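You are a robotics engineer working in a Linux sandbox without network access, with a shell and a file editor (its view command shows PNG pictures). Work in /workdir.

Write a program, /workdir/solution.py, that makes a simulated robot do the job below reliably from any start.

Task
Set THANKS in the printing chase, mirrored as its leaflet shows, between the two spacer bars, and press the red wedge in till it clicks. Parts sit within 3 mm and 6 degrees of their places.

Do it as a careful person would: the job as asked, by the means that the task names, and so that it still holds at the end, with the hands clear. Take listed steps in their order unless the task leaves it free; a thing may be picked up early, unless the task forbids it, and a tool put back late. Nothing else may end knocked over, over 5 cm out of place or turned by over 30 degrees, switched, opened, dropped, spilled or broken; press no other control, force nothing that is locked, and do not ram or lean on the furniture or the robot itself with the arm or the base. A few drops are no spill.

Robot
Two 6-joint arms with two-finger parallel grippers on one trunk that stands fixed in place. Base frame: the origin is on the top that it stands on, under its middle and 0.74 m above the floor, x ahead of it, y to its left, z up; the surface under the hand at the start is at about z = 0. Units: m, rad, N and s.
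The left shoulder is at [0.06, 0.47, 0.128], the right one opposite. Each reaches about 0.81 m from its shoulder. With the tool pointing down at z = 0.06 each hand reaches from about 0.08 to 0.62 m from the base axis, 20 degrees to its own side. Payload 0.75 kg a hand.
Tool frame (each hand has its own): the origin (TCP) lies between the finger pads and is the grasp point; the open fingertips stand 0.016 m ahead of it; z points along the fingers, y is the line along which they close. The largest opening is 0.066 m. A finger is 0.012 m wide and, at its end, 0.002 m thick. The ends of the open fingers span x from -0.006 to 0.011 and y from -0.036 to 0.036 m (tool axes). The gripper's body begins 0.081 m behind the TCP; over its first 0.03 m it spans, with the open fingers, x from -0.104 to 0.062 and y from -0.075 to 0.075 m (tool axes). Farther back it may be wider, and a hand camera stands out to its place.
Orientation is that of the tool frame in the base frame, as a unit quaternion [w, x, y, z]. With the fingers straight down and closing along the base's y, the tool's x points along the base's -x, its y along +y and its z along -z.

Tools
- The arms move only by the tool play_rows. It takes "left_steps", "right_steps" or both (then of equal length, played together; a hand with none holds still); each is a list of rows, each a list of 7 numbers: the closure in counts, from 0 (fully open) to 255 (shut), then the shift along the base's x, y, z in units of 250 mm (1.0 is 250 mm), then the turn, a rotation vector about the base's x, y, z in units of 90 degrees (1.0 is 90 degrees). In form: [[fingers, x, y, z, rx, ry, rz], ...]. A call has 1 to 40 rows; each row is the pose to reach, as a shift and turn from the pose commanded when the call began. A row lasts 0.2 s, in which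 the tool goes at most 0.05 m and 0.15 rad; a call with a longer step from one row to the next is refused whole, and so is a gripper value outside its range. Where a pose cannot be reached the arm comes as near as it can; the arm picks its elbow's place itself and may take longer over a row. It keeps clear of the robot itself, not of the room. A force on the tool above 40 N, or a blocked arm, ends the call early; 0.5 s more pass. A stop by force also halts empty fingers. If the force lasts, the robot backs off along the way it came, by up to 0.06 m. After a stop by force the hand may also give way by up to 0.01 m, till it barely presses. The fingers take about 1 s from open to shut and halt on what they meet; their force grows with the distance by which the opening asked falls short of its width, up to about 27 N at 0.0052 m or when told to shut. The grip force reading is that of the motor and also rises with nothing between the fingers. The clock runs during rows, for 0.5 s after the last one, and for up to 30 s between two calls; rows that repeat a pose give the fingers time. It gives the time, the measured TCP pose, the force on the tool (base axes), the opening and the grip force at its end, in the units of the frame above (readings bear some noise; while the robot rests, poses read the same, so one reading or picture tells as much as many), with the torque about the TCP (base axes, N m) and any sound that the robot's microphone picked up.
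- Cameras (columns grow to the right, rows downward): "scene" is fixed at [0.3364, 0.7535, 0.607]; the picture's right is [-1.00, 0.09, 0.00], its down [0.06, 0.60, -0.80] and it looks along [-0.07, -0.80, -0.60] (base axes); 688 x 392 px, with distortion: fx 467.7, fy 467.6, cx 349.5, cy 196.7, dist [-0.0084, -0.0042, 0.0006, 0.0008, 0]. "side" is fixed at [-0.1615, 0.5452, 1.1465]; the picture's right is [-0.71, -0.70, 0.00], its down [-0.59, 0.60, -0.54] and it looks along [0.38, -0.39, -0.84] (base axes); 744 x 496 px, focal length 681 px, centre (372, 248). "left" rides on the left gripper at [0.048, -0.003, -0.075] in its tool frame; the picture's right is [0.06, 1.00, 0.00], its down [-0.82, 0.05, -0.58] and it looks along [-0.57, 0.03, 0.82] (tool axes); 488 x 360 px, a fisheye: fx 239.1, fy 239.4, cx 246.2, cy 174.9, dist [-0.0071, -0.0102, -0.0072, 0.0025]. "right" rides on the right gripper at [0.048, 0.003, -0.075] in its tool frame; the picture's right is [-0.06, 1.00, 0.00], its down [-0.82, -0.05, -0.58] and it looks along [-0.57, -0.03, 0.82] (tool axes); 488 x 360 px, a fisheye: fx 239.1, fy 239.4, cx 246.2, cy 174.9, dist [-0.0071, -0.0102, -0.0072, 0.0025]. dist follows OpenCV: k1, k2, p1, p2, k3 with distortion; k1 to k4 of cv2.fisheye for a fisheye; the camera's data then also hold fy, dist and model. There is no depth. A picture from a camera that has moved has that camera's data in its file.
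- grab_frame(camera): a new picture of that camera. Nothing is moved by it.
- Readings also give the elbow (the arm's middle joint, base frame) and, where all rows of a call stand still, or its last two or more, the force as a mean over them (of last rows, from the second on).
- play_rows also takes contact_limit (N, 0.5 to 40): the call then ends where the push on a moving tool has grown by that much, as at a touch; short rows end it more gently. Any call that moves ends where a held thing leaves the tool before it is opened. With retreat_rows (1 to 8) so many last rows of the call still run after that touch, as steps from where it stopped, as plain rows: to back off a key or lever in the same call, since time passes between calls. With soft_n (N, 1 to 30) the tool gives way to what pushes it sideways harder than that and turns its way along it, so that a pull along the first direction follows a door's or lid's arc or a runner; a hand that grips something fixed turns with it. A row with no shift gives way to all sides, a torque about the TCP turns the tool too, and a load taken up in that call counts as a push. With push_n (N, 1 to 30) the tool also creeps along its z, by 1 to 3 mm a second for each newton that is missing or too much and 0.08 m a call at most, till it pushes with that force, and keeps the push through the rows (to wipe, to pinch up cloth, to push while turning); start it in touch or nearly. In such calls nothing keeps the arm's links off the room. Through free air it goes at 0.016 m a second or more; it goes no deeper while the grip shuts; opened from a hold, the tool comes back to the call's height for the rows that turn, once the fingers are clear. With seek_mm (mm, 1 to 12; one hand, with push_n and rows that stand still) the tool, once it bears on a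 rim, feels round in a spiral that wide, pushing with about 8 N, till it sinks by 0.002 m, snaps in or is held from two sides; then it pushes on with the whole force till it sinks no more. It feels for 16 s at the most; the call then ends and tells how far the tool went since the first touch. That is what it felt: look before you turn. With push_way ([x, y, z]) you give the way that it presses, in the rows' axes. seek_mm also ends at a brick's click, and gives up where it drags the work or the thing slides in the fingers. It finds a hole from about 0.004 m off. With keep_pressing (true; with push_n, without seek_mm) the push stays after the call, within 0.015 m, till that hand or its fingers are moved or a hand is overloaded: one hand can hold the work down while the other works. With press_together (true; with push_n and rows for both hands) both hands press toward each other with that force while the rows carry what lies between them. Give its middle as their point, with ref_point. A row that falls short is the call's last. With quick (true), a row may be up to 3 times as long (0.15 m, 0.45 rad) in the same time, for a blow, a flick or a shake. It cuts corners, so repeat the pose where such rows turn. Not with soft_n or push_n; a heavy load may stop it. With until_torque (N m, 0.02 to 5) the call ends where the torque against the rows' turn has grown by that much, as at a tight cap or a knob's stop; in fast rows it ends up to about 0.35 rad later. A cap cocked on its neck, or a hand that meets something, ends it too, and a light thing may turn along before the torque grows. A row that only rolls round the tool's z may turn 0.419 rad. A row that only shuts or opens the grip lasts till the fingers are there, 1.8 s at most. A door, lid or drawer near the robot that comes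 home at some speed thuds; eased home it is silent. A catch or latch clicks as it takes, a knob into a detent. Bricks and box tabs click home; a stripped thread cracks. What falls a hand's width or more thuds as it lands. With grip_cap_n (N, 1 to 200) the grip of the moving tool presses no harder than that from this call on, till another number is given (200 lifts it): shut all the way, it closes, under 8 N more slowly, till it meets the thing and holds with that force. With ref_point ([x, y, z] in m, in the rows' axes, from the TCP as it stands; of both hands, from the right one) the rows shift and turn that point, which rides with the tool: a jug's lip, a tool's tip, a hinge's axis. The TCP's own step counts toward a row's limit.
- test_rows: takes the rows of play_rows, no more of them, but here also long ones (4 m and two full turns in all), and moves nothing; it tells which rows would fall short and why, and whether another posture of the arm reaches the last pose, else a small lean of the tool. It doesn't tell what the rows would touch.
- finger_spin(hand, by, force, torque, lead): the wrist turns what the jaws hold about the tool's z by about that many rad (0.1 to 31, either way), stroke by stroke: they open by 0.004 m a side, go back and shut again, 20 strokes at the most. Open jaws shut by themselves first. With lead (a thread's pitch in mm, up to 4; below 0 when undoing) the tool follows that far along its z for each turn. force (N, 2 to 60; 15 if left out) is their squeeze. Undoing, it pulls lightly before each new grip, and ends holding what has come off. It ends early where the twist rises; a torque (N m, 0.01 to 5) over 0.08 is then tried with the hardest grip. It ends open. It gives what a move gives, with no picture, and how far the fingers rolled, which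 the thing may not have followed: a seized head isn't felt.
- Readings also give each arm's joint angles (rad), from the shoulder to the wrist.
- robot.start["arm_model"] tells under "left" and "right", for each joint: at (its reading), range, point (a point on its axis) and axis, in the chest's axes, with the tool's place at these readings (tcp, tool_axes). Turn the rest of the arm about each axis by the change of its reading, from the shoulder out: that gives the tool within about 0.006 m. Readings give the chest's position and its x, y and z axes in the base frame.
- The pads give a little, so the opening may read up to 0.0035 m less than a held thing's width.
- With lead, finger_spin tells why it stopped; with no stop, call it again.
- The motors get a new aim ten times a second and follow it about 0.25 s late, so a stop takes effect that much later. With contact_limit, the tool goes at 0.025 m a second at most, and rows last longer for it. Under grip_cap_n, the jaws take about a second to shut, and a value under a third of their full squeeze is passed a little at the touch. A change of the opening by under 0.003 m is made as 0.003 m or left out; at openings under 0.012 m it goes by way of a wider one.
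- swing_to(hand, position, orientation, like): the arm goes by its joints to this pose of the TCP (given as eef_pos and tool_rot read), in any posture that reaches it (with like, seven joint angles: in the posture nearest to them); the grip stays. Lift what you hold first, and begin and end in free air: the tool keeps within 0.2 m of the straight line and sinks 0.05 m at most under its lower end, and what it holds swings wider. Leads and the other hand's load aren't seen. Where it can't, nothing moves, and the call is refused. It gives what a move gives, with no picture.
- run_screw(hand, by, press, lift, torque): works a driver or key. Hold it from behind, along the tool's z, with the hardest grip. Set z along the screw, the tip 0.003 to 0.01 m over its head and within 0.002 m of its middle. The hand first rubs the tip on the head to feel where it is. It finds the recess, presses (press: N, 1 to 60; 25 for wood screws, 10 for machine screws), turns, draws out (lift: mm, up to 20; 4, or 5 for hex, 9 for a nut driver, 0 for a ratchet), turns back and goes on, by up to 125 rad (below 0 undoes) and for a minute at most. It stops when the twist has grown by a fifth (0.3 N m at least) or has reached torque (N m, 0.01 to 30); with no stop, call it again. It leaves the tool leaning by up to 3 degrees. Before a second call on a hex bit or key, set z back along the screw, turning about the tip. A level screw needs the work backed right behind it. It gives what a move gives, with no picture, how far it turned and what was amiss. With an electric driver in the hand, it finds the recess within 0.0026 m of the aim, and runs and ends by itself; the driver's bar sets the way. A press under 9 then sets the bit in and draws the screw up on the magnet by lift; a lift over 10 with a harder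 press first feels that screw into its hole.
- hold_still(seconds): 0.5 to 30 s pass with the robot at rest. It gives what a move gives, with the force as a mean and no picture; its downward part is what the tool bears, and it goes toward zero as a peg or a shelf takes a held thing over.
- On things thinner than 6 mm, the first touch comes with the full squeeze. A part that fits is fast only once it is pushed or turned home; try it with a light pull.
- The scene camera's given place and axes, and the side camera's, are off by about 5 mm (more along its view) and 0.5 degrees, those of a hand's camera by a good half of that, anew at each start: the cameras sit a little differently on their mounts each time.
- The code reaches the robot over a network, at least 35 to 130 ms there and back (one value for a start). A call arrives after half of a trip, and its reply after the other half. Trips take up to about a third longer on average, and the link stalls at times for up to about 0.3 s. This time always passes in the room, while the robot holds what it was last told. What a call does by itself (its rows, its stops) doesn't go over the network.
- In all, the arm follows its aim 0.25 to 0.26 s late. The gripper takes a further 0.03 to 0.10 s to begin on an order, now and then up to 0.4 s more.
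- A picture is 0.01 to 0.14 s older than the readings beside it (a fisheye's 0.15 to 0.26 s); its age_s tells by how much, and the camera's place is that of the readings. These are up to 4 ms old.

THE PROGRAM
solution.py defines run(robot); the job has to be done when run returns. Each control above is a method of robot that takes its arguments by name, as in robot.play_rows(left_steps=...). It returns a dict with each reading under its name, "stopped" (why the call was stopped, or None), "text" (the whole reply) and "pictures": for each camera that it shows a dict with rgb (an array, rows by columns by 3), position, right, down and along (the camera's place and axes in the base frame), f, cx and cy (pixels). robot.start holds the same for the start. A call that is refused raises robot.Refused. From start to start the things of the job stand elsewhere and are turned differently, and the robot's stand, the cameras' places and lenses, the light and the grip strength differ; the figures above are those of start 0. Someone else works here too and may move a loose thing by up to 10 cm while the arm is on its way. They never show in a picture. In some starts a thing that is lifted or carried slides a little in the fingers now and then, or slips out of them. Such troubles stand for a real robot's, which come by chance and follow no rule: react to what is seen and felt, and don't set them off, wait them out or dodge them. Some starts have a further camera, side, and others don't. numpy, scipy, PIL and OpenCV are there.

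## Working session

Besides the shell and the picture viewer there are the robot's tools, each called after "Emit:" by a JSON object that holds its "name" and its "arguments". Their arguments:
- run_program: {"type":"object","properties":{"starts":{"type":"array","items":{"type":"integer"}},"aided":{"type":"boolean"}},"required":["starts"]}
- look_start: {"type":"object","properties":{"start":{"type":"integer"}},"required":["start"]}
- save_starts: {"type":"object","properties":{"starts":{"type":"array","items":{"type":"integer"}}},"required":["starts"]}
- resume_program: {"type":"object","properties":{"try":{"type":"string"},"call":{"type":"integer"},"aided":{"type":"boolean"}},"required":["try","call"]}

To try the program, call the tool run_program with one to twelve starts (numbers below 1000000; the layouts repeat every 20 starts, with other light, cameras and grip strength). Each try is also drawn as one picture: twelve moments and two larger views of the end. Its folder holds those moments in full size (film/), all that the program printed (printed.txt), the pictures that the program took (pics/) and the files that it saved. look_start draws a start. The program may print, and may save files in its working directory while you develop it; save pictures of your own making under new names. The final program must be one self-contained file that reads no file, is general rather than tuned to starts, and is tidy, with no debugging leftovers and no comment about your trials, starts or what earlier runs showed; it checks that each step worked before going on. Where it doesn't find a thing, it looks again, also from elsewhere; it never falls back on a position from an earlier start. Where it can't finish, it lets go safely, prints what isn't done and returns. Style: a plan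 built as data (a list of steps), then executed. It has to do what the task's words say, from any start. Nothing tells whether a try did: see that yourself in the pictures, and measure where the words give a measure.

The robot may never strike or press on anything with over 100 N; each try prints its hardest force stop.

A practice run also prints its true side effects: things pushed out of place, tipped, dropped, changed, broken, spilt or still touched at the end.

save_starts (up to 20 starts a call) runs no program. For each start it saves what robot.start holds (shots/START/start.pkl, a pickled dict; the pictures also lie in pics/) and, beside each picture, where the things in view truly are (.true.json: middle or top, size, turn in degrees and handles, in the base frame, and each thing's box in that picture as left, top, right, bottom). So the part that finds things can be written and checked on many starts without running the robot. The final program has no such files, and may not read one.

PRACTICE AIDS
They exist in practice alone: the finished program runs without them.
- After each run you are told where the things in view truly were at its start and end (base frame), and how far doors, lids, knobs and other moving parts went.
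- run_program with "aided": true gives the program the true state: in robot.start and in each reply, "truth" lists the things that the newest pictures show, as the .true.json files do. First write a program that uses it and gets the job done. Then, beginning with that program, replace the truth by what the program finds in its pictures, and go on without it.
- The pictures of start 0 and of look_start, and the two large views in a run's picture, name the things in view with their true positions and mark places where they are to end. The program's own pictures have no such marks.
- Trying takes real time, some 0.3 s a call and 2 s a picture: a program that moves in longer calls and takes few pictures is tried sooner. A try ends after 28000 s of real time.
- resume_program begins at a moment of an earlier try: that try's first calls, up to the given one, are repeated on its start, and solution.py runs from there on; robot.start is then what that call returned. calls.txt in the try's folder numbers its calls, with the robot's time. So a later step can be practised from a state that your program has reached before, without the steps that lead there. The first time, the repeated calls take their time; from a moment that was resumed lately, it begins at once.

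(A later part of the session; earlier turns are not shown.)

```bash
cd /workdir; cat src/a_geom.py src/b_view.py
```

```text
"""Set THANKS, mirrored, in the printing chase between two bars and lock it with the wedge.

The hand cameras track edge models of the chase and the parts.  Every picture also
refines a model of each arm's own errors, so the arms are steered in true coordinates.
"""
import collections
import functools
import itertools

import cv2
import numpy as np
from scipy.spatial.transform import Rotation

MM = 1e-3
DEG = np.pi / 180
inv = np.linalg.inv
norm = np.linalg.norm


# ---------------------------------------------------------------- geometry

def rot(vector):
    return cv2.Rodrigues(np.asarray(vector, float))[0]


def rotvec(matrix):
    return Rotation.from_matrix(matrix[:3, :3]).as_rotvec()


def pose(place=(0, 0, 0), turn=np.eye(3)):
    G = np.eye(4)
    G[:3, :3], G[:3, 3] = turn, place
    return G


def flat(x=0., y=0., z=0., yaw=0.):
    return pose((x, y, z), rot((0, 0, yaw)))


def yaw_of(G):
    return np.arctan2(G[1, 0], G[0, 0])


def wrap(angle):
    return (angle + np.pi) % (2 * np.pi) - np.pi


def apply(G, points):
    return np.asarray(points) @ G[:3, :3].T + G[:3, 3]


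def nudged(G, step):
    """G shifted by step[:3] and turned about its own origin by step[3:], in outer axes."""
    return pose(G[:3, 3] + step[:3], rot(step[3:]) @ G[:3, :3])


def gap(A, B):
    """The step that takes pose B to pose A."""
    return np.r_[A[:3, 3] - B[:3, 3], rotvec(A[:3, :3] @ B[:3, :3].T)]


def twists(point, axes=np.eye(3)):
    """Columns: the motions of shifting along the axes and of turning about them at point."""
    return np.block([[axes, np.cross(point, axes.T).T], [np.zeros((3, 3)), axes]])


# ---------------------------------------------------------------- shapes (sizes in mm)

COLOURS = {  # (upper faces, side faces)
    'bed': ((205, 205, 205), (110, 110, 110)),
    'frame': ((85, 98, 112), (25, 28, 32)),
    'wood': ((215, 175, 120), (110, 80, 40)),
    'bar': ((175, 110, 75), (80, 40, 20)),
    'wedge': ((150, 35, 35), (150, 35, 35)),
}
HUES = {'wedge': (-.2, .13), 'bar': (.16, .35), 'wood': (.36, .62)}  # 0 is red, 0.5 ochre
TABLE_COLOUR, INK_COLOUR = (160, 165, 165), (85, 65, 75)
CUBE = np.array([(x, y, z) for x in (-1, 1) for y in (-1, 1) for z in (-1, 1)])
FLOOR = 3 * MM  # loose parts stand between the table's top and a tray's floor
STROKE, CAP, BLOCK_TOP, GLYPH_TOP = 5.8, 17.2, 21., 23.


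def line(x0, y0, x1, y1):
    return np.linspace((x0, y0), (x1, y1), int(np.hypot(x1 - x0, y1 - y0) / 2) + 2)


def arc(x, y, radius, start, end):
    a = np.linspace(start, end, int(abs(end - start) / 15)) * DEG
    return np.c_[x + radius * np.cos(a), y + radius * np.sin(a)]


GLYPHS = {  # block width and the strokes' middle lines, as they show on the block
    'T': (24.8, [line(-10.2, 14.3, 10.2, 14.3), line(0, 14, 0, -18)]),
    'H': (31.2, [line(-10.8, -18, -10.8, 18), line(10.8, -18, 10.8, 18), line(-10, 0, 10, 0)]),
    'A': (27.9, [line(0, 19, 9.9, -19), line(0, 19, -9.9, -19), line(-6, -6.5, 6, -6.5)]),
    'N': (29.8, [line(-10, -18, -10, 18), line(10, -18, 10, 18), line(-11.2, -19, 11.2, 19)]),
    'K': (32.3, [line(11.4, -18, 11.4, 18), line(-13.3, 20, 10, -2.2), line(-12.8, -20, 2.7, 2.5)]),
    'S': (23.7, [arc(0, 7.2, 7.05, 155, -92), arc(0, -7.2, 7.05, -25, -272)]),
    'R': (26.3, [line(8.3, -18, 8.3, 18), line(8, 14.3, -1, 14.3), arc(-.7, 6.7, 7.6, 88, 272),
                 line(8, -.9, -1, -.9), line(-8.9, -19, -.5, -2)]),
    'E': (22.0, [line(6.1, -18, 6.1, 18), line(6, 14.3, -9, 14.3), line(6, -14.3, -9, -14.3),
                 line(6, 0, -5.8, 0)]),
}


class Shape:
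    """Boxes (x0, x1, y0, y1, z0, z1, colour), raised strokes, and points along their edges."""

    def __init__(self, boxes, strokes=(), spacing=2.5, radius=0.):
        ends = np.array([box[:6] for box in boxes], float).reshape(-1, 3, 2) * MM
        self.middles, self.halves = ends.mean(2), (ends[..., 1] - ends[..., 0]) / 2
        self.colours = np.array([COLOURS[box[6]] for box in boxes], float)
        self.low, self.high = ends[..., 0].min(0), ends[..., 1].max(0)
        self.corners = (self.low + self.high) / 2 + (self.high - self.low) / 2 * CUBE
        self.centre, self.hues, self.radius = self.corners.mean(0), HUES.get(boxes[0][6]), radius * MM
        points, ways, outs = [], [], []
        for middle, half in zip(self.middles, self.halves):
            for axis in range(3):
                n = int(2 * half[axis] / MM / spacing + .3)
                for side in ((1, 1), (1, -1), (-1, 1), (-1, -1)):
                    way, out = np.eye(3)[axis], np.roll((0, *side), axis)
                    along = ((np.arange(n) + .5) / n * 2 - 1) * (half[axis] - self.radius)
                    points.append(middle + out * half + along[:, None] * way)
                    ways.append(np.tile(way, (n, 1)))
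                    outs.append(np.tile(out, (n, 1)))
        on_boxes = sum(map(len, points))
        self.ink = np.zeros((500, 500), np.uint8)  # ten pixels to the millimetre
        sides = []
        for path in strokes:
            way = np.gradient(path, axis=0)
            out = (way / norm(way, axis=1)[:, None])[:, ::-1] * (1, -1)
            pair = [(path + s * out * STROKE / 2, s * out) for s in (1, -1)]
            outline = np.vstack([pair[0][0], pair[1][0][::-1]])
            cv2.fillPoly(self.ink, [np.round(outline * 10 + 250).astype(np.int32)], 1)
            sides += [(edge[1:-1], out[1:-1]) for edge, out in pair]
        self.ink[np.abs(np.arange(500) - 250) > CAP * 10] = 0
        for edge, out in sides:
            keep = ~self.inked(edge + .5 * out) & ~self.inked(edge + 1.5 * out) & self.inked(edge - out)
            edge, out, zero = edge[keep], out[keep], np.zeros(keep.sum())
            points.append(np.c_[edge, zero + GLYPH_TOP] * MM)
            ways.append(np.c_[-out[:, 1], out[:, 0], zero])
            outs.append(np.c_[out, zero])
        self.points, self.ways, self.outs = np.vstack(points), np.vstack(ways), np.vstack(outs)
        self.raised = np.arange(len(self.points)) >= on_boxes

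    def outline(self, eye):
        """The edge points as they show from eye: on sharp boxes, and with the edges rounded."""
        facing = self.outs * (eye - self.points)
        sharp = self.points.copy()
        sharp[self.raised & (facing.sum(1) > 0), 2] = BLOCK_TOP * MM
        grazed = self.outs * (np.abs(facing).sum(1, keepdims=True) - np.abs(facing))
        grazed /= norm(grazed, axis=1, keepdims=True) + 1e-12
        return sharp, sharp + self.radius * (grazed - self.outs) * ~self.raised[:, None]

    def inked(self, xy):
        at = np.clip(np.round(xy * 10 + 250).astype(int), 0, 499)
        return self.ink[at[..., 1], at[..., 0]] > 0


BED, RIM = 12., 20.                                   # heights of the chase's bed and frame
FAR, NEAR, NOTCH, SIDE = 45.4, -32.2, -44.5, 86.2     # its inner walls
CHASE = Shape([(-66.3, 66.3, -107.5, 107.5, 0, BED, 'bed'),
               (FAR, 59.1, -100, 100, BED, RIM, 'frame'),
               (-58.4, FAR, SIDE, 100, BED, RIM, 'frame'),
               (-58.4, FAR, -100, -SIDE, BED, RIM, 'frame'),
               (-58.4, NEAR, 30.8, SIDE, BED, RIM, 'frame'),
               (-58.4, NEAR, -SIDE, -30.8, BED, RIM, 'frame'),
               (-58.4, NOTCH, -30.8, 30.8, BED, RIM, 'frame')], spacing=3.5)
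BAR = Shape([(-84.5, 84.5, -7, 7, 0, 16, 'bar')], radius=1)
WEDGE = Shape([(-30, 30, -10, 10, 0, 22, 'wedge'), (-22, 22, -7, 7, 18, 34, 'wedge')], spacing=2, radius=2.5)
LETTERS = {name: Shape([(-width / 2, width / 2, -20, 20, 0, BLOCK_TOP, 'wood')], strokes, 2, 1.3)
           for name, (width, strokes) in GLYPHS.items()}

TIP = np.array([3.6, 0, 16]) * MM      # the middle of the fingertips, in the tool's axes
PINCH = np.array([3.6, 0, 12.5]) * MM  # the middle of what they pinch

# A finger in the tool's axes, y counted outward from its pad: two edges, and its outline.
FINGER_EDGES = np.array([[(-2.2, .35, 13.4), (-10.56, 2.63, -10)],
                         [(15.95, 17.73, -20), (9.21, 2.8, 14)]]) * MM
FINGER_OUTLINE = np.array([(-60, 7, -70), (-26, 6.5, -52), (-1.2, 0, 17), (8.8, 0, 17), (8.8, 2, 17),
                           (20, 26, -38), (25, 32, -40), (25, 90, -40), (0, 90, -75)]) * MM


def spun(shape, G, turn):
    """G with the shape turned about its centre by this rotation vector, in its own axes."""
    return G @ pose(shape.centre, rot(turn)) @ pose(-shape.centre)


def rested(shape, G, floor):
    """The pose that a shape takes when it is let go at G over a floor."""
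    up = G[2, :3]
    face = np.eye(3)[np.abs(up).argmax()] * np.sign(up)
    axis = np.cross(face, up)
    G = spun(shape, G, axis / (norm(axis) + 1e-12) * np.arctan2(norm(axis), face @ up))
    return pose((0, 0, floor - apply(G, shape.corners)[:, 2].min())) @ G


def lies(shape):
    """The ways in which a shape can lie on a floor, upright first."""
    turns = [(0, 0), (90, 0), (-90, 0), (0, 90), (0, -90), (180, 0)][:2 if shape in (BAR, WEDGE) else 6]
    return [rested(shape, spun(shape, pose(), np.r_[turn, 0] * DEG), 0) for turn in turns]


def cast(bodies, origin, rays):
    """Depth and expected colour of what each ray meets among bodies, given as (shape, pose)."""
    depth, colour = np.full(len(rays), 9.), np.full((len(rays), 3), np.nan)
    for shape, G in bodies:
        to = apply(G, shape.centre) - origin
        near = np.nonzero(to @ to - (rays @ to) ** 2 < (norm(shape.high - shape.low) * .55) ** 2)[0]
        local = rays[near] @ G[:3, :3]
        local[np.abs(local) < 1e-9] = 1e-9
        start, up = (origin - G[:3, 3]) @ G[:3, :3], np.abs(G[2, :3]).argmax()
        for middle, half, (top, side) in zip(shape.middles, shape.halves, shape.colours):
            mid, span = (middle - start) / local, half / np.abs(local)
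            t = (mid - span).max(1)
            hit = (t < (mid + span).min(1)) & (t > 0) & (t < depth[near])
            depth[near[hit]] = t[hit]
            colour[near[hit]] = np.where(((mid - span)[hit].argmax(1) == up)[:, None], top, side)
    return depth, colour


class Chain:
    """An arm's six joints, as its readings describe it."""
    JOINTS = [0, 1, 3, 4, 5, 6]

    def __init__(self, start, hand):
        model, chest = start['arm_model'][hand], np.array(start['chest position'])
        axes = np.array(start['chest axes']).T
        self.zero = np.array(model['at'])[self.JOINTS]
        self.range = np.array(model['range'])[self.JOINTS]
        self.points = np.array(model['point'])[self.JOINTS] @ axes.T + chest
        self.axes = np.array(model['axis'])[self.JOINTS] @ axes.T
        self.axes /= norm(self.axes, axis=1)[:, None]
        self.home = pose(axes @ model['tcp'] + chest, rot(rotvec(axes @ np.array(model['tool_axes']).T)))

    def forward(self, q):
        """The tool's pose, and each joint's place and axis."""
        G, points, axes = np.eye(4), [], []
        for point, axis, angle in zip(self.points, self.axes, q - self.zero):
            points.append(apply(G, point))
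            axes.append(G[:3, :3] @ axis)
            R = rot(axis * angle)
            G = G @ pose(point - R @ point, R)
        return G @ self.home, np.array(points), np.array(axes)

    def solve(self, goal, q):
        """Joint angles near q that put the tool at goal, or None."""
        for _ in range(40):
            G, points, axes = self.forward(q)
            error = gap(goal, G)
            if np.abs(error).max() < 1e-6:
                return q
            J = np.vstack([np.cross(axes, G[:3, 3] - points).T, axes.T])
            step = np.linalg.solve(J.T @ J + 1e-7 * np.eye(6), J.T @ error)
            q = q + step * min(1, .3 / np.abs(step).max())
        return None

    def load(self, q):
        """The torque of the arm's own weight on each joint."""
        G, points, axes = self.forward(q)
        masses = (((points[1] + points[2]) / 2, .8, 1), ((points[2] + points[4]) / 2, .7, 3),
                  (points[4] + .08 * G[:3, 2], .9, 5))
        return sum(9.81 * kg * (np.cross(at - points, (0, 0, -1)) * axes).sum(1) * (np.arange(6) <= last)
                   for at, kg, last in masses)


def read_pose(reading, hand):
    w, x, y, z = reading[hand + '_tool_rot']
    return pose(reading[hand + '_eef_pos'], Rotation.from_quat((x, y, z, w)).as_matrix())


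def camera_pose(picture):
    return pose(picture['position'], rot(rotvec(np.array([picture['right'], picture['down'], picture['along']]).T)))


# ---------------------------------------------------------------- pictures

def of_hue(colours, band):
    """Which colours are vivid and of a hue within band."""
    red, green, blue = np.moveaxis(colours, -1, 0)
    hue = (green - blue) / np.maximum(red - blue, 1)
    return (red - blue > np.maximum(15, .26 * red)) & (hue > band[0]) & (hue < band[1])


class View:
    """One fisheye picture of a hand's camera, with the arm's joints and opening at the time."""

    def __init__(self, picture, hand, q, width, mount):
        self.hand, self.q, self.width = hand, q, width
        self.focus, self.centre = np.array([picture['f'], picture['fy']]), np.array([picture['cx'], picture['cy']])
        self.bend = np.r_[picture['dist'][::-1], 1]
        image = cv2.GaussianBlur(picture['rgb'].astype(np.float32), (0, 0), .6)
        hidden = np.ones(image.shape[:2], np.uint8)
        cv2.circle(hidden[1:-1, 1:-1], tuple(int(c) for c in self.centre), 252, 0, -1)
        ends = zip(FINGER_OUTLINE, np.roll(FINGER_OUTLINE, -1, 0))
        outline = np.vstack([np.linspace(a, b, 8) for a, b in ends]) + (0, width / 2, 0)
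        for side in (1, -1):
            cv2.fillPoly(hidden, [np.round(self.project(mount, outline * (1, side, 1))).astype(np.int32)], 1)
        self.hidden = cv2.dilate(hidden, np.ones((5, 5), np.uint8))
        seen = image[self.hidden == 0]
        seen = seen[(seen.max(1) > 40) & (seen.max(1) < 250)]
        cast_colour = np.median(seen / seen.mean(1, keepdims=True), 0)
        self.image = image / cast_colour

    def project(self, camera, points):
        v = (points - camera[:3, 3]) @ camera[:3, :3]
        radius = norm(v[..., :2], axis=-1, keepdims=True) + 1e-12
        angle = np.arctan2(radius, v[..., 2:])
        return self.centre + self.focus * v[..., :2] / radius * angle * np.polyval(self.bend, angle ** 2)

    def rays(self, camera, pixels):
        way = (pixels - self.centre) / self.focus
        angle = bent = norm(way, axis=-1, keepdims=True) + 1e-12
        for _ in range(6):
            angle = bent / np.polyval(self.bend, angle ** 2)
        return np.concatenate([np.sin(angle) * way / bent, np.cos(angle)], -1) @ camera[:3, :3].T

    def sample(self, pixels):
        """Colours at these pixels (an array of rows, columns, 2) and whether they are hidden."""
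        pixels = pixels.astype(np.float32)
        return (cv2.remap(self.image, pixels, None, cv2.INTER_LINEAR, borderMode=cv2.BORDER_REPLICATE),
                cv2.remap(self.hidden, pixels, None, cv2.INTER_NEAREST, borderValue=1) > 0)

    def normals(self, camera, points, ways):
< truncated lines 325-389 >
...oints - eye, axis=1)
            hidden |= cast(bodies, eye, (points - eye) / distance[:, None])[0] < distance - 3 * MM
            votes = np.where(hidden, 0, 2 * of_hue(colours, BAR.hues) - 1)
            last = votes.cumsum().argmax()
            if last > 40 and votes[last - 7:last + 1].sum() > 4 and votes[last + 1:last + 9].sum() == -8:
                way = pixels[last + 1] - pixels[last]
                yield [end], [pixels[last] + way / 2], [way / norm(way)], [SURE]

    def match_fingers(self, mount, reach):
        """Like match, for the dark fingers before a lighter ground, in the tool's axes."""
        points = np.vstack([np.linspace(a, b, 20) for a, b in FINGER_EDGES]) + (0, self.width / 2, 0)
        ways = np.repeat(FINGER_EDGES[:, 1] - FINGER_EDGES[:, 0], 20, 0) * 30
        points, ways = np.vstack([points, points * (1, -1, 1)]), np.vstack([-ways, ways * (1, -1, 1)])
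        pixels, normals, _ = self.normals(mount, points, ways)
        found, weight = self.edges(pixels, normals, np.ones((len(points), 3)), reach, masked=False)
        inside = self.sample((found - 3 * normals)[None])[0][0].mean(1)
        return points, found, normals, weight * (inside < np.percentile(inside, 25) * 2 + 15)

    def search(self, camera, shape, height, tint, yaws, count=1, cell=1.5 * MM):
        """The best places of a shape whose top is at this height, as (score, level pose)."""
        eye = camera[:3, 3]
        span = min(1.3 * (eye[2] - height), .24)
        steps = np.arange(-span, span, cell)
        middle = eye[:2] + camera[:2, 2] * (eye[2] - height) * .5
        xy = np.stack(np.meshgrid(steps, steps, indexing='ij'), -1) + middle
        colours, hidden = self.sample(self.project(camera, np.dstack([xy, np.full(xy.shape[:2], height)])))
        plan = colours @ np.float32(tint)
        plan = np.where(hidden, 0, plan - np.median(plan[~hidden])).astype(np.float32)
        best, best_yaw = np.zeros(plan.shape), np.zeros(plan.shape)
        for yaw in yaws:
            stencil, area = stencil_of(shape, tint, yaw, cell)
            mean, square, product = (cv2.filter2D(a, -1, b, borderType=cv2.BORDER_CONSTANT)
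                                     for a, b in ((plan, area), (plan * plan, area), (plan, stencil)))
            score = product / np.sqrt(np.maximum(square - mean * mean, 0) + 7 ** 2)
            best_yaw[score > best] = yaw
            best = np.maximum(best, score)
        hits = []
        for _ in range(count):
            at = np.unravel_index(best.argmax(), best.shape)
            G = flat(*xy[at], height - shape.high[2], best_yaw[at])
            hits.append((best[at], G))
            around = np.abs((xy - xy[at]) @ G[:2, :2]) < shape.high[:2] * 1.5 + 3 * MM
            best[around.all(2)] = 0
        return hits

    def silhouette(self, camera, shape, G):
        mask = np.zeros_like(self.hidden)
        for middle, half in zip(shape.middles, shape.halves):
            pixels = np.round(self.project(camera, apply(G, middle + half * CUBE))).astype(np.int32)
            cv2.fillConvexPoly(mask, cv2.convexHull(pixels), 1)
        return mask & ~self.hidden & 1

    def patches(self, shape, known):
        """Masks of the largest patches of a shape's hue outside the known mask."""
        mask = np.uint8(of_hue(self.image, shape.hues) & ((self.hidden | known) == 0))
        for operation, size in ((cv2.MORPH_OPEN, 3), (cv2.MORPH_CLOSE, 7)):
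            mask = cv2.morphologyEx(mask, operation, np.ones((size, size), np.uint8))
        _, labels, stats, _ = cv2.connectedComponentsWithStats(mask)
        return [np.uint8(labels == k + 1) for k in np.argsort(-stats[1:, 4])[:4] if stats[k + 1, 4] > 120]

    def cover(self, camera, shape, lie, patch):
        """The overlap and pose with which a shape, lying so on the table, best covers a patch."""
        def ground(mask):
            ray = self.rays(camera, np.mean(np.nonzero(mask)[::-1], 1))
            return (camera[:3, 3] + ray * (height - camera[2, 3]) / min(ray[2], -.1))[:2]

        height, best = FLOOR + apply(lie, shape.centre)[2], (0, None)
        middle = ground(patch)
        for yaw in np.arange(0, 360, 5 if shape is BAR else 10) * DEG:
            place = middle
            for _ in range(3):
                G = flat(*place, FLOOR, yaw) @ lie
                mask = self.silhouette(camera, shape, G)
                if mask.any():
                    place = place + middle - ground(mask)
            best = max(best, ((mask & patch).sum() / (mask | patch).sum(), G), key=lambda hit: hit[0])
        return best


@functools.cache
def stencil_of(shape, tint, yaw, cell):
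    """How a shape looks from above, scaled for a correlation, and the area that counts."""
    n = int((norm(shape.high[:2]) + 5 * MM) / cell)
    steps = np.arange(-n, n + 1) * cell
    xy = np.stack(np.meshgrid(steps, steps, indexing='ij'), -1) @ rot((0, 0, yaw))[:2, :2]
    rays = np.c_[xy.reshape(-1, 2), np.full(xy[..., 0].size, -5.)]
    colour = cast([(shape, pose())], np.array([0, 0, 5.]), rays / norm(rays, axis=1)[:, None])[1]
    colour = np.where(np.isnan(colour), TABLE_COLOUR, colour).reshape(*xy.shape[:2], 3)
    colour[shape.inked(xy / MM)] = INK_COLOUR
    look = cv2.GaussianBlur(colour @ tint, (0, 0), .6)
    area = (np.abs(xy) < shape.high[:2] + 4 * MM).all(2) * 1.
    area /= area.sum()
    look -= (look * area).sum()
    return np.float32(look * area / np.sqrt((look * look * area).sum())), np.float32(area)


# ---------------------------------------------------------------- what is known of the world

class Part:
    """A thing, what it is on ('table', 'chase' or a hand; None if unknown) and its pose there."""

    def __init__(self, name, shape):
        self.name, self.shape, self.on, self.local = name, shape, None, pose()
        self.place = None      # where in the chase it was set
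        self.doubtful = False  # it may lie high, aslant or on its side, or sit badly in the hand
        self.misses = collections.Counter()

    def lose(self, last_pose, doubtful=True):
        self.on, self.local, self.place = None, last_pose, None
        self.doubtful |= doubtful


class World:
    """A Kalman filter over the arms' errors and the chase's place, and the parts' poses.

    Each arm has six joint offsets, six sags under load, six errors of its camera's mount
    and six small errors of the tool's pose that fade as the arm moves on.
    """
    FIRST = {'left': 0, 'right': 24}
    OFFSET, SAG, MOUNT, FADING = (np.arange(6) + 6 * k for k in range(4))
    PLACE = np.arange(48, 51)
    FADING_SPREAD = np.repeat([.8 * MM, .25 * DEG], 3)
    ARM_SPREAD = np.r_[np.array([1.2, 1.8, 2, 2, 2.2, 3.5]) * DEG, 1e-4, .003, .004, .01, .01, 1e-4,
                       2.8 * MM, 1.6 * MM, 3.6 * MM, [.003] * 3, FADING_SPREAD]

    def __init__(self, start):
        self.chains = {hand: Chain(start, hand) for hand in self.FIRST}
        self.mounts, self.last_q = {}, {hand: np.zeros(6) for hand in self.FIRST}
        for hand in self.FIRST:
            self.mounts[hand] = inv(self.chains[hand].home) @ camera_pose(start['pictures'][hand])
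        self.x = np.zeros(51)
        self.P = np.diag(np.r_[self.ARM_SPREAD, self.ARM_SPREAD, .3, .3, .5] ** 2)
        self.chase = Part('chase', CHASE)
        self.parts = ([Part(name, shape) for name, shape in LETTERS.items()]
                      + [Part('bar', BAR), Part('bar', BAR), Part('wedge', WEDGE)])

    def mount(self, hand, x=None):
        return nudged(self.mounts[hand], (self.x if x is None else x)[self.FIRST[hand] + self.MOUNT])

    def frame(self, on, q=None, x=None):
        """The true pose of the table, the chase or a hand at joints q, and its motion with the state."""
        x, J = self.x if x is None else x, np.zeros((6, len(self.x)))
        if on == 'table':
            return pose(), J
        if on == 'chase':
            G = flat(*x[self.PLACE[:2]], 0, x[self.PLACE[2]])
            J[:, self.PLACE] = twists(G[:3, 3])[:, [0, 1, 5]]
            return G, J
        first, load = self.FIRST[on], self.chains[on].load(q)
        G, points, axes = self.chains[on].forward(q + x[first + self.OFFSET] + x[first + self.SAG] * load)
        J[:, first + self.OFFSET] = np.vstack([np.cross(points, axes).T, axes.T])
        J[:, first + self.SAG] = J[:, first + self.OFFSET] * load
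        J[:, first + self.FADING] = twists(G[:3, 3])
        return nudged(G, x[first + self.FADING]), J

    def joints_for(self, hand, goal, q):
        """The joint readings at which the tool is truly at goal, or None."""
        first, chain = self.FIRST[hand], self.chains[hand]
        true = chain.solve(nudged(goal, -self.x[first + self.FADING]), q + self.x[first + self.OFFSET])
        if true is None:
            return None
        q = true - self.x[first + self.OFFSET]
        for _ in range(2):
            q = true - self.x[first + self.OFFSET] - self.x[first + self.SAG] * chain.load(q)
        return q

    def where(self, part, q=None):
        return self.frame(part.on, q)[0] @ part.local

    def bodies(self, without=None):
        return [(p.shape, self.where(p)) for p in self.parts + [self.chase]
                if p.on in ('table', 'chase') and p is not without]

    def floor_under(self, G):
        over_bed = (np.abs(apply(inv(self.where(self.chase)), G[:3, 3])[:2]) < CHASE.high[:2]).all()
        return BED * MM if over_bed else FLOOR

    def camera(self, view, x=None):
        G, J = self.frame(view.hand, view.q, x)
        C = G @ self.mount(view.hand, x)
        J[:, self.FIRST[view.hand] + self.MOUNT] = twists(C[:3, 3], G[:3, :3])
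        return C, J

    def advance(self, view):
        """Let the fading errors and the chase's place grow less certain before a new picture."""
        keep = .97 * np.exp(-norm(view.q - self.last_q[view.hand]) / .8)
        self.last_q[view.hand] = view.q
        at = self.FIRST[view.hand] + self.FADING
        self.x[at] *= keep
        self.P[at] *= keep
        self.P[:, at] *= keep
        self.P[at, at] += (1 - keep ** 2) * self.FADING_SPREAD ** 2
        self.unsettle_chase(.2 * MM)

    def unsettle_chase(self, distance):
        self.P[self.PLACE, self.PLACE] += (distance * np.array([1, 1, 8])) ** 2

    def fit(self, view, spreads, reaches=(8, 5, 3, 3), seed=None, fingers=False):
        """Fit the state, and the parts given with their spreads, to a picture; nothing is kept yet.

        seed is a pose of the chase to start from, where the state's own would be too far off.
        """
        parts, n = list(spreads), len(self.x)
        prior = np.zeros((n + 6 * len(parts),) * 2)
        prior[:n, :n] = inv(self.P)
        prior[n:, n:] = np.diag(np.concatenate([[]] + [spreads[part] for part in parts]) ** -2.)
        known = [p for p in self.parts + [self.chase] if p.on in ('table', 'chase', view.hand)]
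        others = [p for p in known if p not in spreads]
        pivots = {p: apply(inv(p.local), PINCH) if p.on == view.hand else p.shape.centre for p in parts}
        z = np.zeros(len(prior))

        def moved():
            return {p: p.local @ pose(pivots[p] + own[:3], rot(own[3:])) @ pose(-pivots[p])
                    for p, own in zip(parts, z[n:].reshape(-1, 6))}

        if seed is not None and self.chase in spreads:
            z[self.PLACE] = np.r_[seed[:2, 3], yaw_of(seed)] - self.x[self.PLACE]
            reaches = (0, *reaches)
        for reach in reaches:
            for step in range(3):
                x = self.x + z[:n]
                C, J_camera = self.camera(view, x)
                frames = {on: self.frame(on, view.q, x) for on in ('table', 'chase', view.hand)}
                poses = {p: frames[p.on][0] @ G for p, G in moved().items()}
                if step == 0 and reach == 0:
                    pixels, normals, _ = view.normals(C, apply(seed, CHASE.points), CHASE.ways @ seed[:3, :3].T)
                    matches = {self.chase: (CHASE.points, pixels, normals, np.full(len(pixels), .01))}
                elif step == 0:
                    bodies = ([(p.shape, G) for p, G in poses.items()]
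                              + [(p.shape, frames[p.on][0] @ p.local) for p in others])
                    matches = {p: view.match(C, p.shape, G, bodies, reach) for p, G in poses.items()}
                    matches[None] = view.match_fingers(self.mount(view.hand, x), reach) if fingers else None
                    matches = {p: found for p, found in matches.items() if found}
                H, b, quality = prior.copy(), prior @ z, {}
                for part, (local, found, normals, weight) in matches.items():
                    G, J_frame = frames[part.on if part else view.hand]
                    points = apply(poses.get(part, G), local)
                    pixels = view.project(C, points)
                    errors = ((pixels - found) * normals).sum(1)
                    slope = np.array([((view.project(C, points + e) - pixels) * normals).sum(1)
                                      for e in 1e-6 * np.eye(3)]).T / 1e-6
                    slack = np.maximum(1, .7 * MM * norm(slope, axis=1)) * np.where(weight == SURE, 3, 1)
                    fits = (np.abs(errors) < slack) & (weight > 0)
                    quality[part] = fits.mean() * fits[weight == SURE].all()
                    slope = np.c_[slope, np.cross(points, slope)]
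                    motion = np.zeros((6, len(z)))
                    motion[:, :n] = J_frame - J_camera
                    if part:
                        own = n + 6 * parts.index(part) + np.arange(6)
                        motion[:, own] = twists(apply(poses[part], pivots[part]), poses[part][:3, :3])
                    scale = np.where(weight == SURE, 1e3, max(.5, reach / 3 / (1 + step)) if reach else 1e3)
                    slope_w = slope.T * (weight / (1 + (errors / scale) ** 2))
                    H += motion.T @ (slope_w @ slope) @ motion
                    b += motion.T @ (slope_w @ errors)
                z -= np.linalg.solve(H, b)
        return Fit(self.x + z[:n], inv(H)[:n, :n], moved(), quality, matches)

    def observe(self, view, spreads, **options):
        """Fit, and keep what the picture confirms; gives the parts confirmed."""
        spreads = dict(spreads)
        while True:
            fit = self.fit(view, spreads, **options)
            poor = [p for p in spreads if fit.quality.get(p, 1) < GOOD_FIT]
            if not poor:
                break
            del spreads[min(poor, key=fit.quality.get)]
        self.x, self.P = fit.x, fit.P
        for part, G in fit.poses.items():
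            part.local = G
        return [p for p in spreads if p in fit.quality]


GOOD_FIT = .6  # share of a part's edge points that must lie on edges in the picture
SURE = 1.5  # the weight of a point that is trusted however far from its place it is found
WIDE = (12, 8, 5, 3, 3)  # how far to search for edges in each round of a fit, in pixels
Fit = collections.namedtuple('Fit', 'x P poses quality matches')
```

```bash
cd /workdir; cat src/c_arm.py; cat src/z_debug.py
```

```text
# ---------------------------------------------------------------- moving an arm

class Setback(Exception):
    """A step did not go as meant; it can be tried afresh."""


DOWN = pose(turn=np.diag([-1., 1, -1]))   # the tool pointing down, closing along y
OPEN = 66 * MM
CLEAR = 46 * MM                           # a height above everything that lies about


def pointing(x, y, z, yaw, tilt=(0, 0, 0)):
    """The tool's pose with its fingertips at x, y, z, tilted from straight down about its own axes."""
    return flat(x, y, z, yaw) @ DOWN @ pose(turn=rot(tilt)) @ pose(-TIP)


def shifted(G, x=0., y=0., z=0.):
    return pose((x, y, z)) @ G


def backed(G, distance):
    return G @ pose((0, 0, -distance))


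class Arm:
    """Steers a hand to true poses, allowing for the joints' friction and sag."""
    PLAY = np.array([3.3, 11.5, 3.5, 1.8, 0, 3.5]) * 1e-3   # how far a joint trails its aim, rad
    DROOP = np.array([0, 2.7, 2.4, 0, 0, 0]) * 1e-3         # rad per N m of the arm's weight
    ROW_UNITS = np.repeat([.25, np.pi / 2], 3)

    def __init__(self, robot, world, hand):
        self.robot, self.world, self.hand, self.chain = robot, world, hand, world.chains[hand]
        self.side = 1 if hand == 'left' else -1
        self.closure, self.held, self.held_width, self.clicked = 0, None, 0., False
        self.read(robot.start)
        self.aim = self.bearing(self.q)

    def bearing(self, q):
        """The aim at which the joints bear the arm's weight at q."""
        return q - self.DROOP * self.chain.load(q)

    def read(self, reply):
        angles = np.array(reply[self.hand + '_joint angles'])[Chain.JOINTS]
        q = self.chain.solve(read_pose(reply, self.hand), angles)
        self.q = angles if q is None else q
        self.width, self.force = reply[self.hand + '_width'], np.array(reply[self.hand + '_force'])

    @property
    def tool(self):
        return self.world.frame(self.hand, self.q)[0]

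    def look(self):
        picture = self.robot.grab_frame(camera=self.hand)['pictures'][self.hand]
        q = self.chain.solve(camera_pose(picture) @ inv(self.world.mounts[self.hand]), self.q)
        self.q = self.q if q is None else q
        view = View(picture, self.hand, self.q, self.width, self.world.mount(self.hand))
        self.world.advance(view)
        return view

    def joints(self, goal, margin=.1):
        """Joint angles for goal that keep this margin from their limits, or None."""
        seed = self.chain.zero.copy()
        seed[5] += np.sign(self.chain.axes[5, 2]) * wrap(yaw_of(goal[:, 1:]) - yaw_of(self.chain.home[:, 1:]))
        q = self.world.joints_for(self.hand, goal, seed)
        if q is None:
            return None
        q[5] = wrap(q[5])
        low, high = self.chain.range.T
        elbow_bent = q[2] > .5 + margin
        return q if elbow_bent and (q > low + margin).all() and (q < high - margin).all() else None

    def path(self, start, goal, pace):
        """Joint poses along the straight line from joints start to goal, easing in and out."""
        end = self.joints(goal, margin=0)
        if end is None:
            raise Setback(f"a place is out of the {self.hand} arm's reach")
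        origin = self.world.frame(self.hand, start)[0]
        step, path = gap(goal, origin), []
        n = int(max(norm(step[:3]) / pace, norm(step[3:]) / .065, np.abs(end - start).sum() / .14)) + 1
        for t in (1 - np.cos(np.pi * np.arange(1, n + 1) / n)) / 2:
            between = start + t * (end - start)
            turn = self.world.frame(self.hand, between)[0][:3, :3]
            q = self.world.joints_for(self.hand, pose(origin[:3, 3] + t * step[:3], turn), between)
            path.append(between if q is None else q)

    def rows(self, aims):
        origin = self.chain.forward(self.aim)[0]
        steps = np.array([gap(self.chain.forward(aim)[0], origin) for aim in aims])
        for last, turn in zip(steps[:, 3:], steps[1:, 3:]):
            if norm(turn - last) > np.pi:  # a turn beyond half a circle goes on the same way round
                turn *= 1 - 2 * np.pi / norm(turn)
        return {self.hand + '_steps': [[self.closure, *step.tolist()] for step in steps / self.ROW_UNITS]}

    def reaches(self, goal):
        """Whether the arm gets to goal without meeting the robot itself."""
        if self.joints(goal) is None or self.joints(backed(goal, .04)) is None:
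            return False
        path = self.path(self.q, backed(goal, .04), .05)
        aims = [*path[::len(path) // 12 + 1], path[-1], self.joints(goal)]
        return 'fall short' not in self.robot.test_rows(**self.rows(aims))['text']

    def send(self, aims, **options):
        """Play these joint aims as rows; a call that ends early or loses the load is a setback."""
        try:
            reply = self.robot.play_rows(**self.rows(aims), **options)
        except self.robot.Refused as refusal:
            self.aim = self.bearing(self.q)
            raise Setback(f'a move was refused: {refusal}')
        self.read(reply)
        if self.held and self.held.shape is WEDGE:
            self.clicked |= any(sound in str(reply.get('heard')) for sound in ('snap', 'click'))
        fault = reply['stopped'] or ('out of reach' in reply['text'] and 'out of reach')
        self.aim = self.bearing(self.q) if fault or options else aims[-1]
        if self.held and self.width < self.held_width - 4 * MM:
            part, self.held = self.held, None
            part.lose(self.tool @ part.local)
            raise Setback(f'{part.name} slipped out of the {self.hand} hand')
        if fault and not options:
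            raise Setback(f'the {self.hand} arm stopped: {fault}')

    def follow(self, path, touching):
        """Play joint poses, each aimed ahead by the joints' play, and learn from what is left over."""
        anchor, lead, aims = self.q, self.aim - self.bearing(self.q), []
        start, gain = self.q, .7 if norm(path[-1] - self.q) > .15 else .4
        for q in path:
            moving = np.abs(q - anchor) > 1.5e-3
            lead, anchor = np.where(moving, self.PLAY * np.sign(q - anchor), lead), np.where(moving, q, anchor)
            if not aims:
                aims.append(self.bearing(start) + lead)
            aims.append(self.bearing(q) + lead)
        self.send(aims + aims[-1:])
        if not touching and self.force[2] < 5.5:
            found = self.aim - self.bearing(self.q)
            expected = np.where(anchor != start, lead, np.clip(found, -self.PLAY, self.PLAY))
            self.aim = self.aim + gain * np.clip(expected - found, -.03, .03)

    def move(self, goal, pace=25 * MM, touching=False):
        path = self.path(self.q, goal, pace)
        for leg in np.array_split(path, len(path) // 26 + 1):
            self.follow(leg, touching)

    def miss(self, goal):
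        """How far the fingertips, and things a little beside them, are from goal."""
        error = gap(goal, self.tool)
        return max(norm(error[:2]), .6 * abs(error[2]), .05 * norm(error[3:]))

    def settle(self, goal, within, tries, pace=5 * MM, touching=False):
        for _ in range(tries):
            if self.miss(goal) > within:
                aligned = norm(gap(goal, self.tool)[3:]) < .5 * DEG
                self.move(pose(goal[:3, 3], self.tool[:3, :3]) if aligned else goal, pace, touching)

    def grip(self, width):
        self.closure = int(np.clip(round(255 * (1 - width / OPEN)), 0, 255))
        self.send([self.aim] * 2)

    def press(self, force):
        """Push along the fingers with this force, then take the push off."""
        self.send([self.aim] * 10, push_n=force)
        G = self.chain.forward(self.aim)[0]
        x, y, z, w = Rotation.from_matrix(G[:3, :3]).as_quat().tolist()
        self.read(self.robot.swing_to(hand=self.hand, position=G[:3, 3].tolist(), orientation=[w, x, y, z],
                                      like=np.insert(self.aim, 2, 0).tolist()))

    def lowest(self, G):
        """The height of the fingertips or of what they hold, with the tool at G."""
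        points = [TIP, *apply(self.held.local, self.held.shape.corners)] if self.held else [TIP]
        return apply(G, points)[:, 2].min()

    def rise(self, height=CLEAR):
        goal = shifted(self.tool, z=height - self.lowest(self.tool))
        for _ in range(3):
            if self.lowest(self.tool) < height - 4 * MM:
                self.move(goal, 8 * MM)

    def travel(self, goal, height=CLEAR):
        """Go to goal over everything on the table, turning well away from the leaflet."""
        self.rise(height)
        above = shifted(goal, z=max(0, height - self.lowest(goal)))
        end = self.joints(above, margin=0)
        if end is not None and np.abs(end - self.q)[3:].max() > 1:
            half = self.world.frame(self.hand, (self.q + end) / 2)[0]
            half[:3, 3] = (self.tool[:3, 3] + above[:3, 3]) / 2
            half[0, 3] = np.clip(half[0, 3], .22, .33)
            self.move(shifted(half, z=max(0, height - self.lowest(half))))
        self.move(above)
        if above[2, 3] > goal[2, 3] + MM:
            self.move(goal, 8 * MM)

    def park(self):
        spot = pointing(.25, .34 * self.side, .17, -self.side * np.pi / 2)
        if norm(self.tool[:3, 3] - spot[:3, 3]) > 20 * MM:
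            self.travel(spot, .09)




# ======== debug harness
import pickle, traceback, time, os
np.set_printoptions(precision=2, suppress=True, linewidth=200)
_LOG = open('dbg.txt', 'w'); _CALLS = []; _VIEWS = []; _S = dict(n=0, truth=None)
def _p(*a): print(*a, file=_LOG, flush=True)
def _fmt(G): return '(%.1f %.1f %.1f y%.1f t%.1f)' % (*G[:3, 3] * 1e3, yaw_of(G) / DEG, np.arccos(min(1, abs(G[2, 2]))) / DEG)
def _wrap(cls, name, show):
    f = getattr(cls, name)
    def g(self, *a, **k):
        _p('>', name, show(self, *a, **k)); return f(self, *a, **k)
    setattr(cls, name, g); return f, g
_follow = Arm.follow
def _follow2(self, path, *a):
    q0, s0 = self.q, self.aim
    try: _follow(self, path, *a)
    finally:
        _CALLS.append(dict(h=self.hand, q0=q0, s0=s0, path=np.array(path), q1=self.q, s1=self.aim, held=bool(self.held)))
        e = gap(self.tool, self.world.frame(self.hand, path[-1])[0])
        _p('   c%d mv' % _S['n'], self.hand[0], len(path), _fmt(self.tool), 'err', e[:3] * 1e3, (e[3:] / DEG), 'F', self.force, 'w %.1f' % (self.width * 1e3), _held(self))
def _held(arm):
    if not arm.held or not _S['truth']: return ''
    p = arm.held; G = arm.tool @ p.local; c = apply(G, p.shape.centre + [0, 0, .001 * (p.name in LETTERS)])
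    ts = [t for t in _S['truth'] if (('letter ' + p.name.lower()) if p.name in LETTERS else p.name) in t['name']]
    if not ts: return ''
    t = min(ts, key=lambda t: norm(t['centre'] - c))
    return 'HELD %s d %s tilt %s est %.0f' % (p.name, np.round((t['centre'] - c) * 1e3).astype(int), t.get('tilt'), np.arccos(min(1, G[2, 2])) / DEG)
Arm.follow = _follow2
_send = Arm.send
def _send2(self, aims, **o):
    try: _send(self, aims, **o)
    finally:
        if np.ptp(np.array(aims), axis=0).max() == 0: _p('   c%d still' % _S['n'], self.closure, o, 'w %.1f' % (self.width * 1e3), _fmt(self.tool), self.force)
Arm.send = _send2
_sinit = Setback.__init__
def _sinit2(self, *a): _sinit(self, *a); _p('!! SETBACK', *a)
Setback.__init__ = _sinit2
_vinit = View.__init__
def _vinit2(self, picture, hand, q, width, mount):
    _vinit(self, picture, hand, q, width, mount); self.no = len(_VIEWS)
    _VIEWS.append(dict(pic=picture, hand=hand, q=q, width=width, call=_S['n'], truth=_S['truth']))
View.__init__ = _vinit2
_fit = World.fit
def _fit2(self, view, spreads, **k):
    _VIEWS[view.no].setdefault('fits', []).append(dict(x=self.x.copy(), P=self.P.copy(), k=k, parts=[(p.name, p.on, p.local.copy(), spreads.get(p)) for p in self.parts + [self.chase]]))
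    f = _fit(self, view, spreads, **k); out = []
    for p, q in f.quality.items():
        out.append('%s %.2f/%d' % (p.name if p else 'fing', q, len(f.matches[p][0])) + (' ' + (_fmt(f.poses[p]) if p is not self.chase else str(f.x[48:] * [1e3, 1e3, 1 / DEG])) if p else ''))
        if p and p.on == view.hand: out[-1] += ' =' + _fmt(inv(self.frame('chase', None, f.x)[0]) @ self.frame(p.on, view.q, f.x)[0] @ f.poses[p])
    _p('   c%d v%d' % (_S['n'], view.no), ' | '.join(out))
    im = cv2.resize(view.image[:, :, ::-1].clip(0, 255).astype(np.uint8), None, fx=2, fy=2, interpolation=cv2.INTER_CUBIC); C = self.camera(view, f.x)[0]
    for p, (loc, found, n, w) in f.matches.items():
        G = self.frame(p.on, view.q, f.x)[0] @ f.poses[p] if p else self.frame(view.hand, view.q, f.x)[0]
        uv = view.project(C, apply(G, loc)); r = ((uv - found) * n).sum(1)
        for u, rr, ww in zip(uv, r, w): cv2.circle(im, tuple(np.round((u + .5) * 2 - .5).astype(int).tolist()), 1, (0, 255, 0) if abs(rr) < 1 and ww > 0 else (255, 0, 255), -1)
    cv2.imwrite('v%03d.jpg' % view.no, im)
    return f
World.fit = _fit2
for _n, _s in dict(pick=lambda s, p, g: (p.name, _fmt(p.local), g.arm.hand, _fmt(g.local), round(float(g.opening), 3), round(float(g.cost), 1)), set_down=lambda s, a: '', insert=lambda s, a, *r, **k: (a.held.name, a.hand),
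                   inspect=lambda s, *a: [p.name for p in a[0]] if a else '', release=lambda s, a, *r, **k: _fmt(inv(s.world.where(s.chase)) @ a.tool @ a.held.local), locate=lambda s, n, *r, **k: n).items():
    _wrap(Job, _n, _s)
_run = run
class _Robot:
    def __init__(s, r): s.r = r; s.start = r.start; s.Refused = r.Refused
    def __getattr__(s, n):
        def f(**k):
            r = getattr(s.r, n)(**k); _S['n'] += 1
            ex = {k: v for k, v in r.items() if not (k.startswith(('left_', 'right_', 'chest', 'every row')) or 'allow a turn' in k or k in ('stopped', 'text', 'time_s', 'truth', 'pictures'))}
            if n != 'grab_frame' and (ex or r['stopped']): _p('   !! c%d' % _S['n'], n, r['stopped'], str(ex)[:300])
            if r.get('truth'):
                _S['truth'] = r['truth']
                ch = [t for t in r['truth'] if 'chase' in t['name']]
                if ch: _p('      truth', ' '.join('%s(%d %d %d y%d t%d)' % (t['name'].replace('letter ', '')[:3], *np.round((np.array(t['centre']) - ch[0]['centre']) * 1e3 + [0, 0, 10]), t['yaw'], t['tilt']) for t in r['truth']
                                        if any(w in t['name'] for w in ('letter', 'bar', 'wedge')) and abs(t['centre'][0] - ch[0]['centre'][0]) < .07 and abs(t['centre'][1] - ch[0]['centre'][1]) < .1), 'chase', ch[0]['centre'], ch[0]['yaw'])
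            return r
        return f
_STATES = []; _RESUME = None
def _save(job, label):
    w = job.world
    _STATES.append(dict(call=_S['n'], label=label, x=w.x.copy(), P=w.P.copy(), last_q=dict(w.last_q), parts=[{k: v for k, v in vars(p).items() if k != 'shape'} for p in w.parts + [w.chase]],
                        arms=[dict(closure=a.closure, aim=a.aim, q=a.q, width=a.width, held_width=a.held_width, clicked=a.clicked, held=w.parts.index(a.held) if a.held else None) for a in job.arms.values()]))
def _stepper(f):
    def g(job, *a):
        ks = [k for k, s in enumerate(_FULL) if s.action.__name__ == f.__name__ and tuple(s.arguments) == a]
        if ks:
            k = ks[-1] if job.locked() else ks[0]; _save(job, k); _p('>> step', k, _FULL[k].title, 'call', _S['n'])
        return f(job, *a)
    g.__name__ = f.__name__
    return g
for _name in ('calibrate', 'look_over', 'set_part', 'inspect', 'lock'): setattr(Job, _name, _stepper(getattr(Job, _name)))
PLAN[:] = [s._replace(action=getattr(Job, s.action.__name__)) for s in PLAN]; _FULL = list(PLAN)
_jinit = Job.__init__
def _jinit2(self, robot):
    if not _RESUME: return _jinit(self, robot)
    start, st = _RESUME; robot.start = start; _jinit(self, robot); w = self.world; _S['n'] = st['call']
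    w.x, w.P, w.last_q = st['x'], st['P'], st['last_q']
    for p, d in zip(w.parts + [w.chase], st['parts']): vars(p).update(d)
    for a, d in zip(self.arms.values(), st['arms']): vars(a).update(d); a.held = None if d['held'] is None else w.parts[d['held']]
    del PLAN[:st['label']]
    for p in w.parts:
        if p.on == 'chase' and not p.place: p.place = min((s.arguments[1] for s in _FULL if s.action.__name__ == 'set_part' and s.arguments[0] == p.name), key=lambda pl: abs(pl[0] * MM - p.local[0, 3]))
Job.__init__ = _jinit2
def run(robot):
    robot = _Robot(robot)
    try: _run(robot)
    except Exception: traceback.print_exc(file=_LOG); print(traceback.format_exc()[-600:])
    finally:
        _LOG.flush(); pickle.dump(dict(states=_STATES, calls=_CALLS, views=_VIEWS, start={k: v for k, v in robot.start.items()}), open('log.pkl', 'wb'))
```

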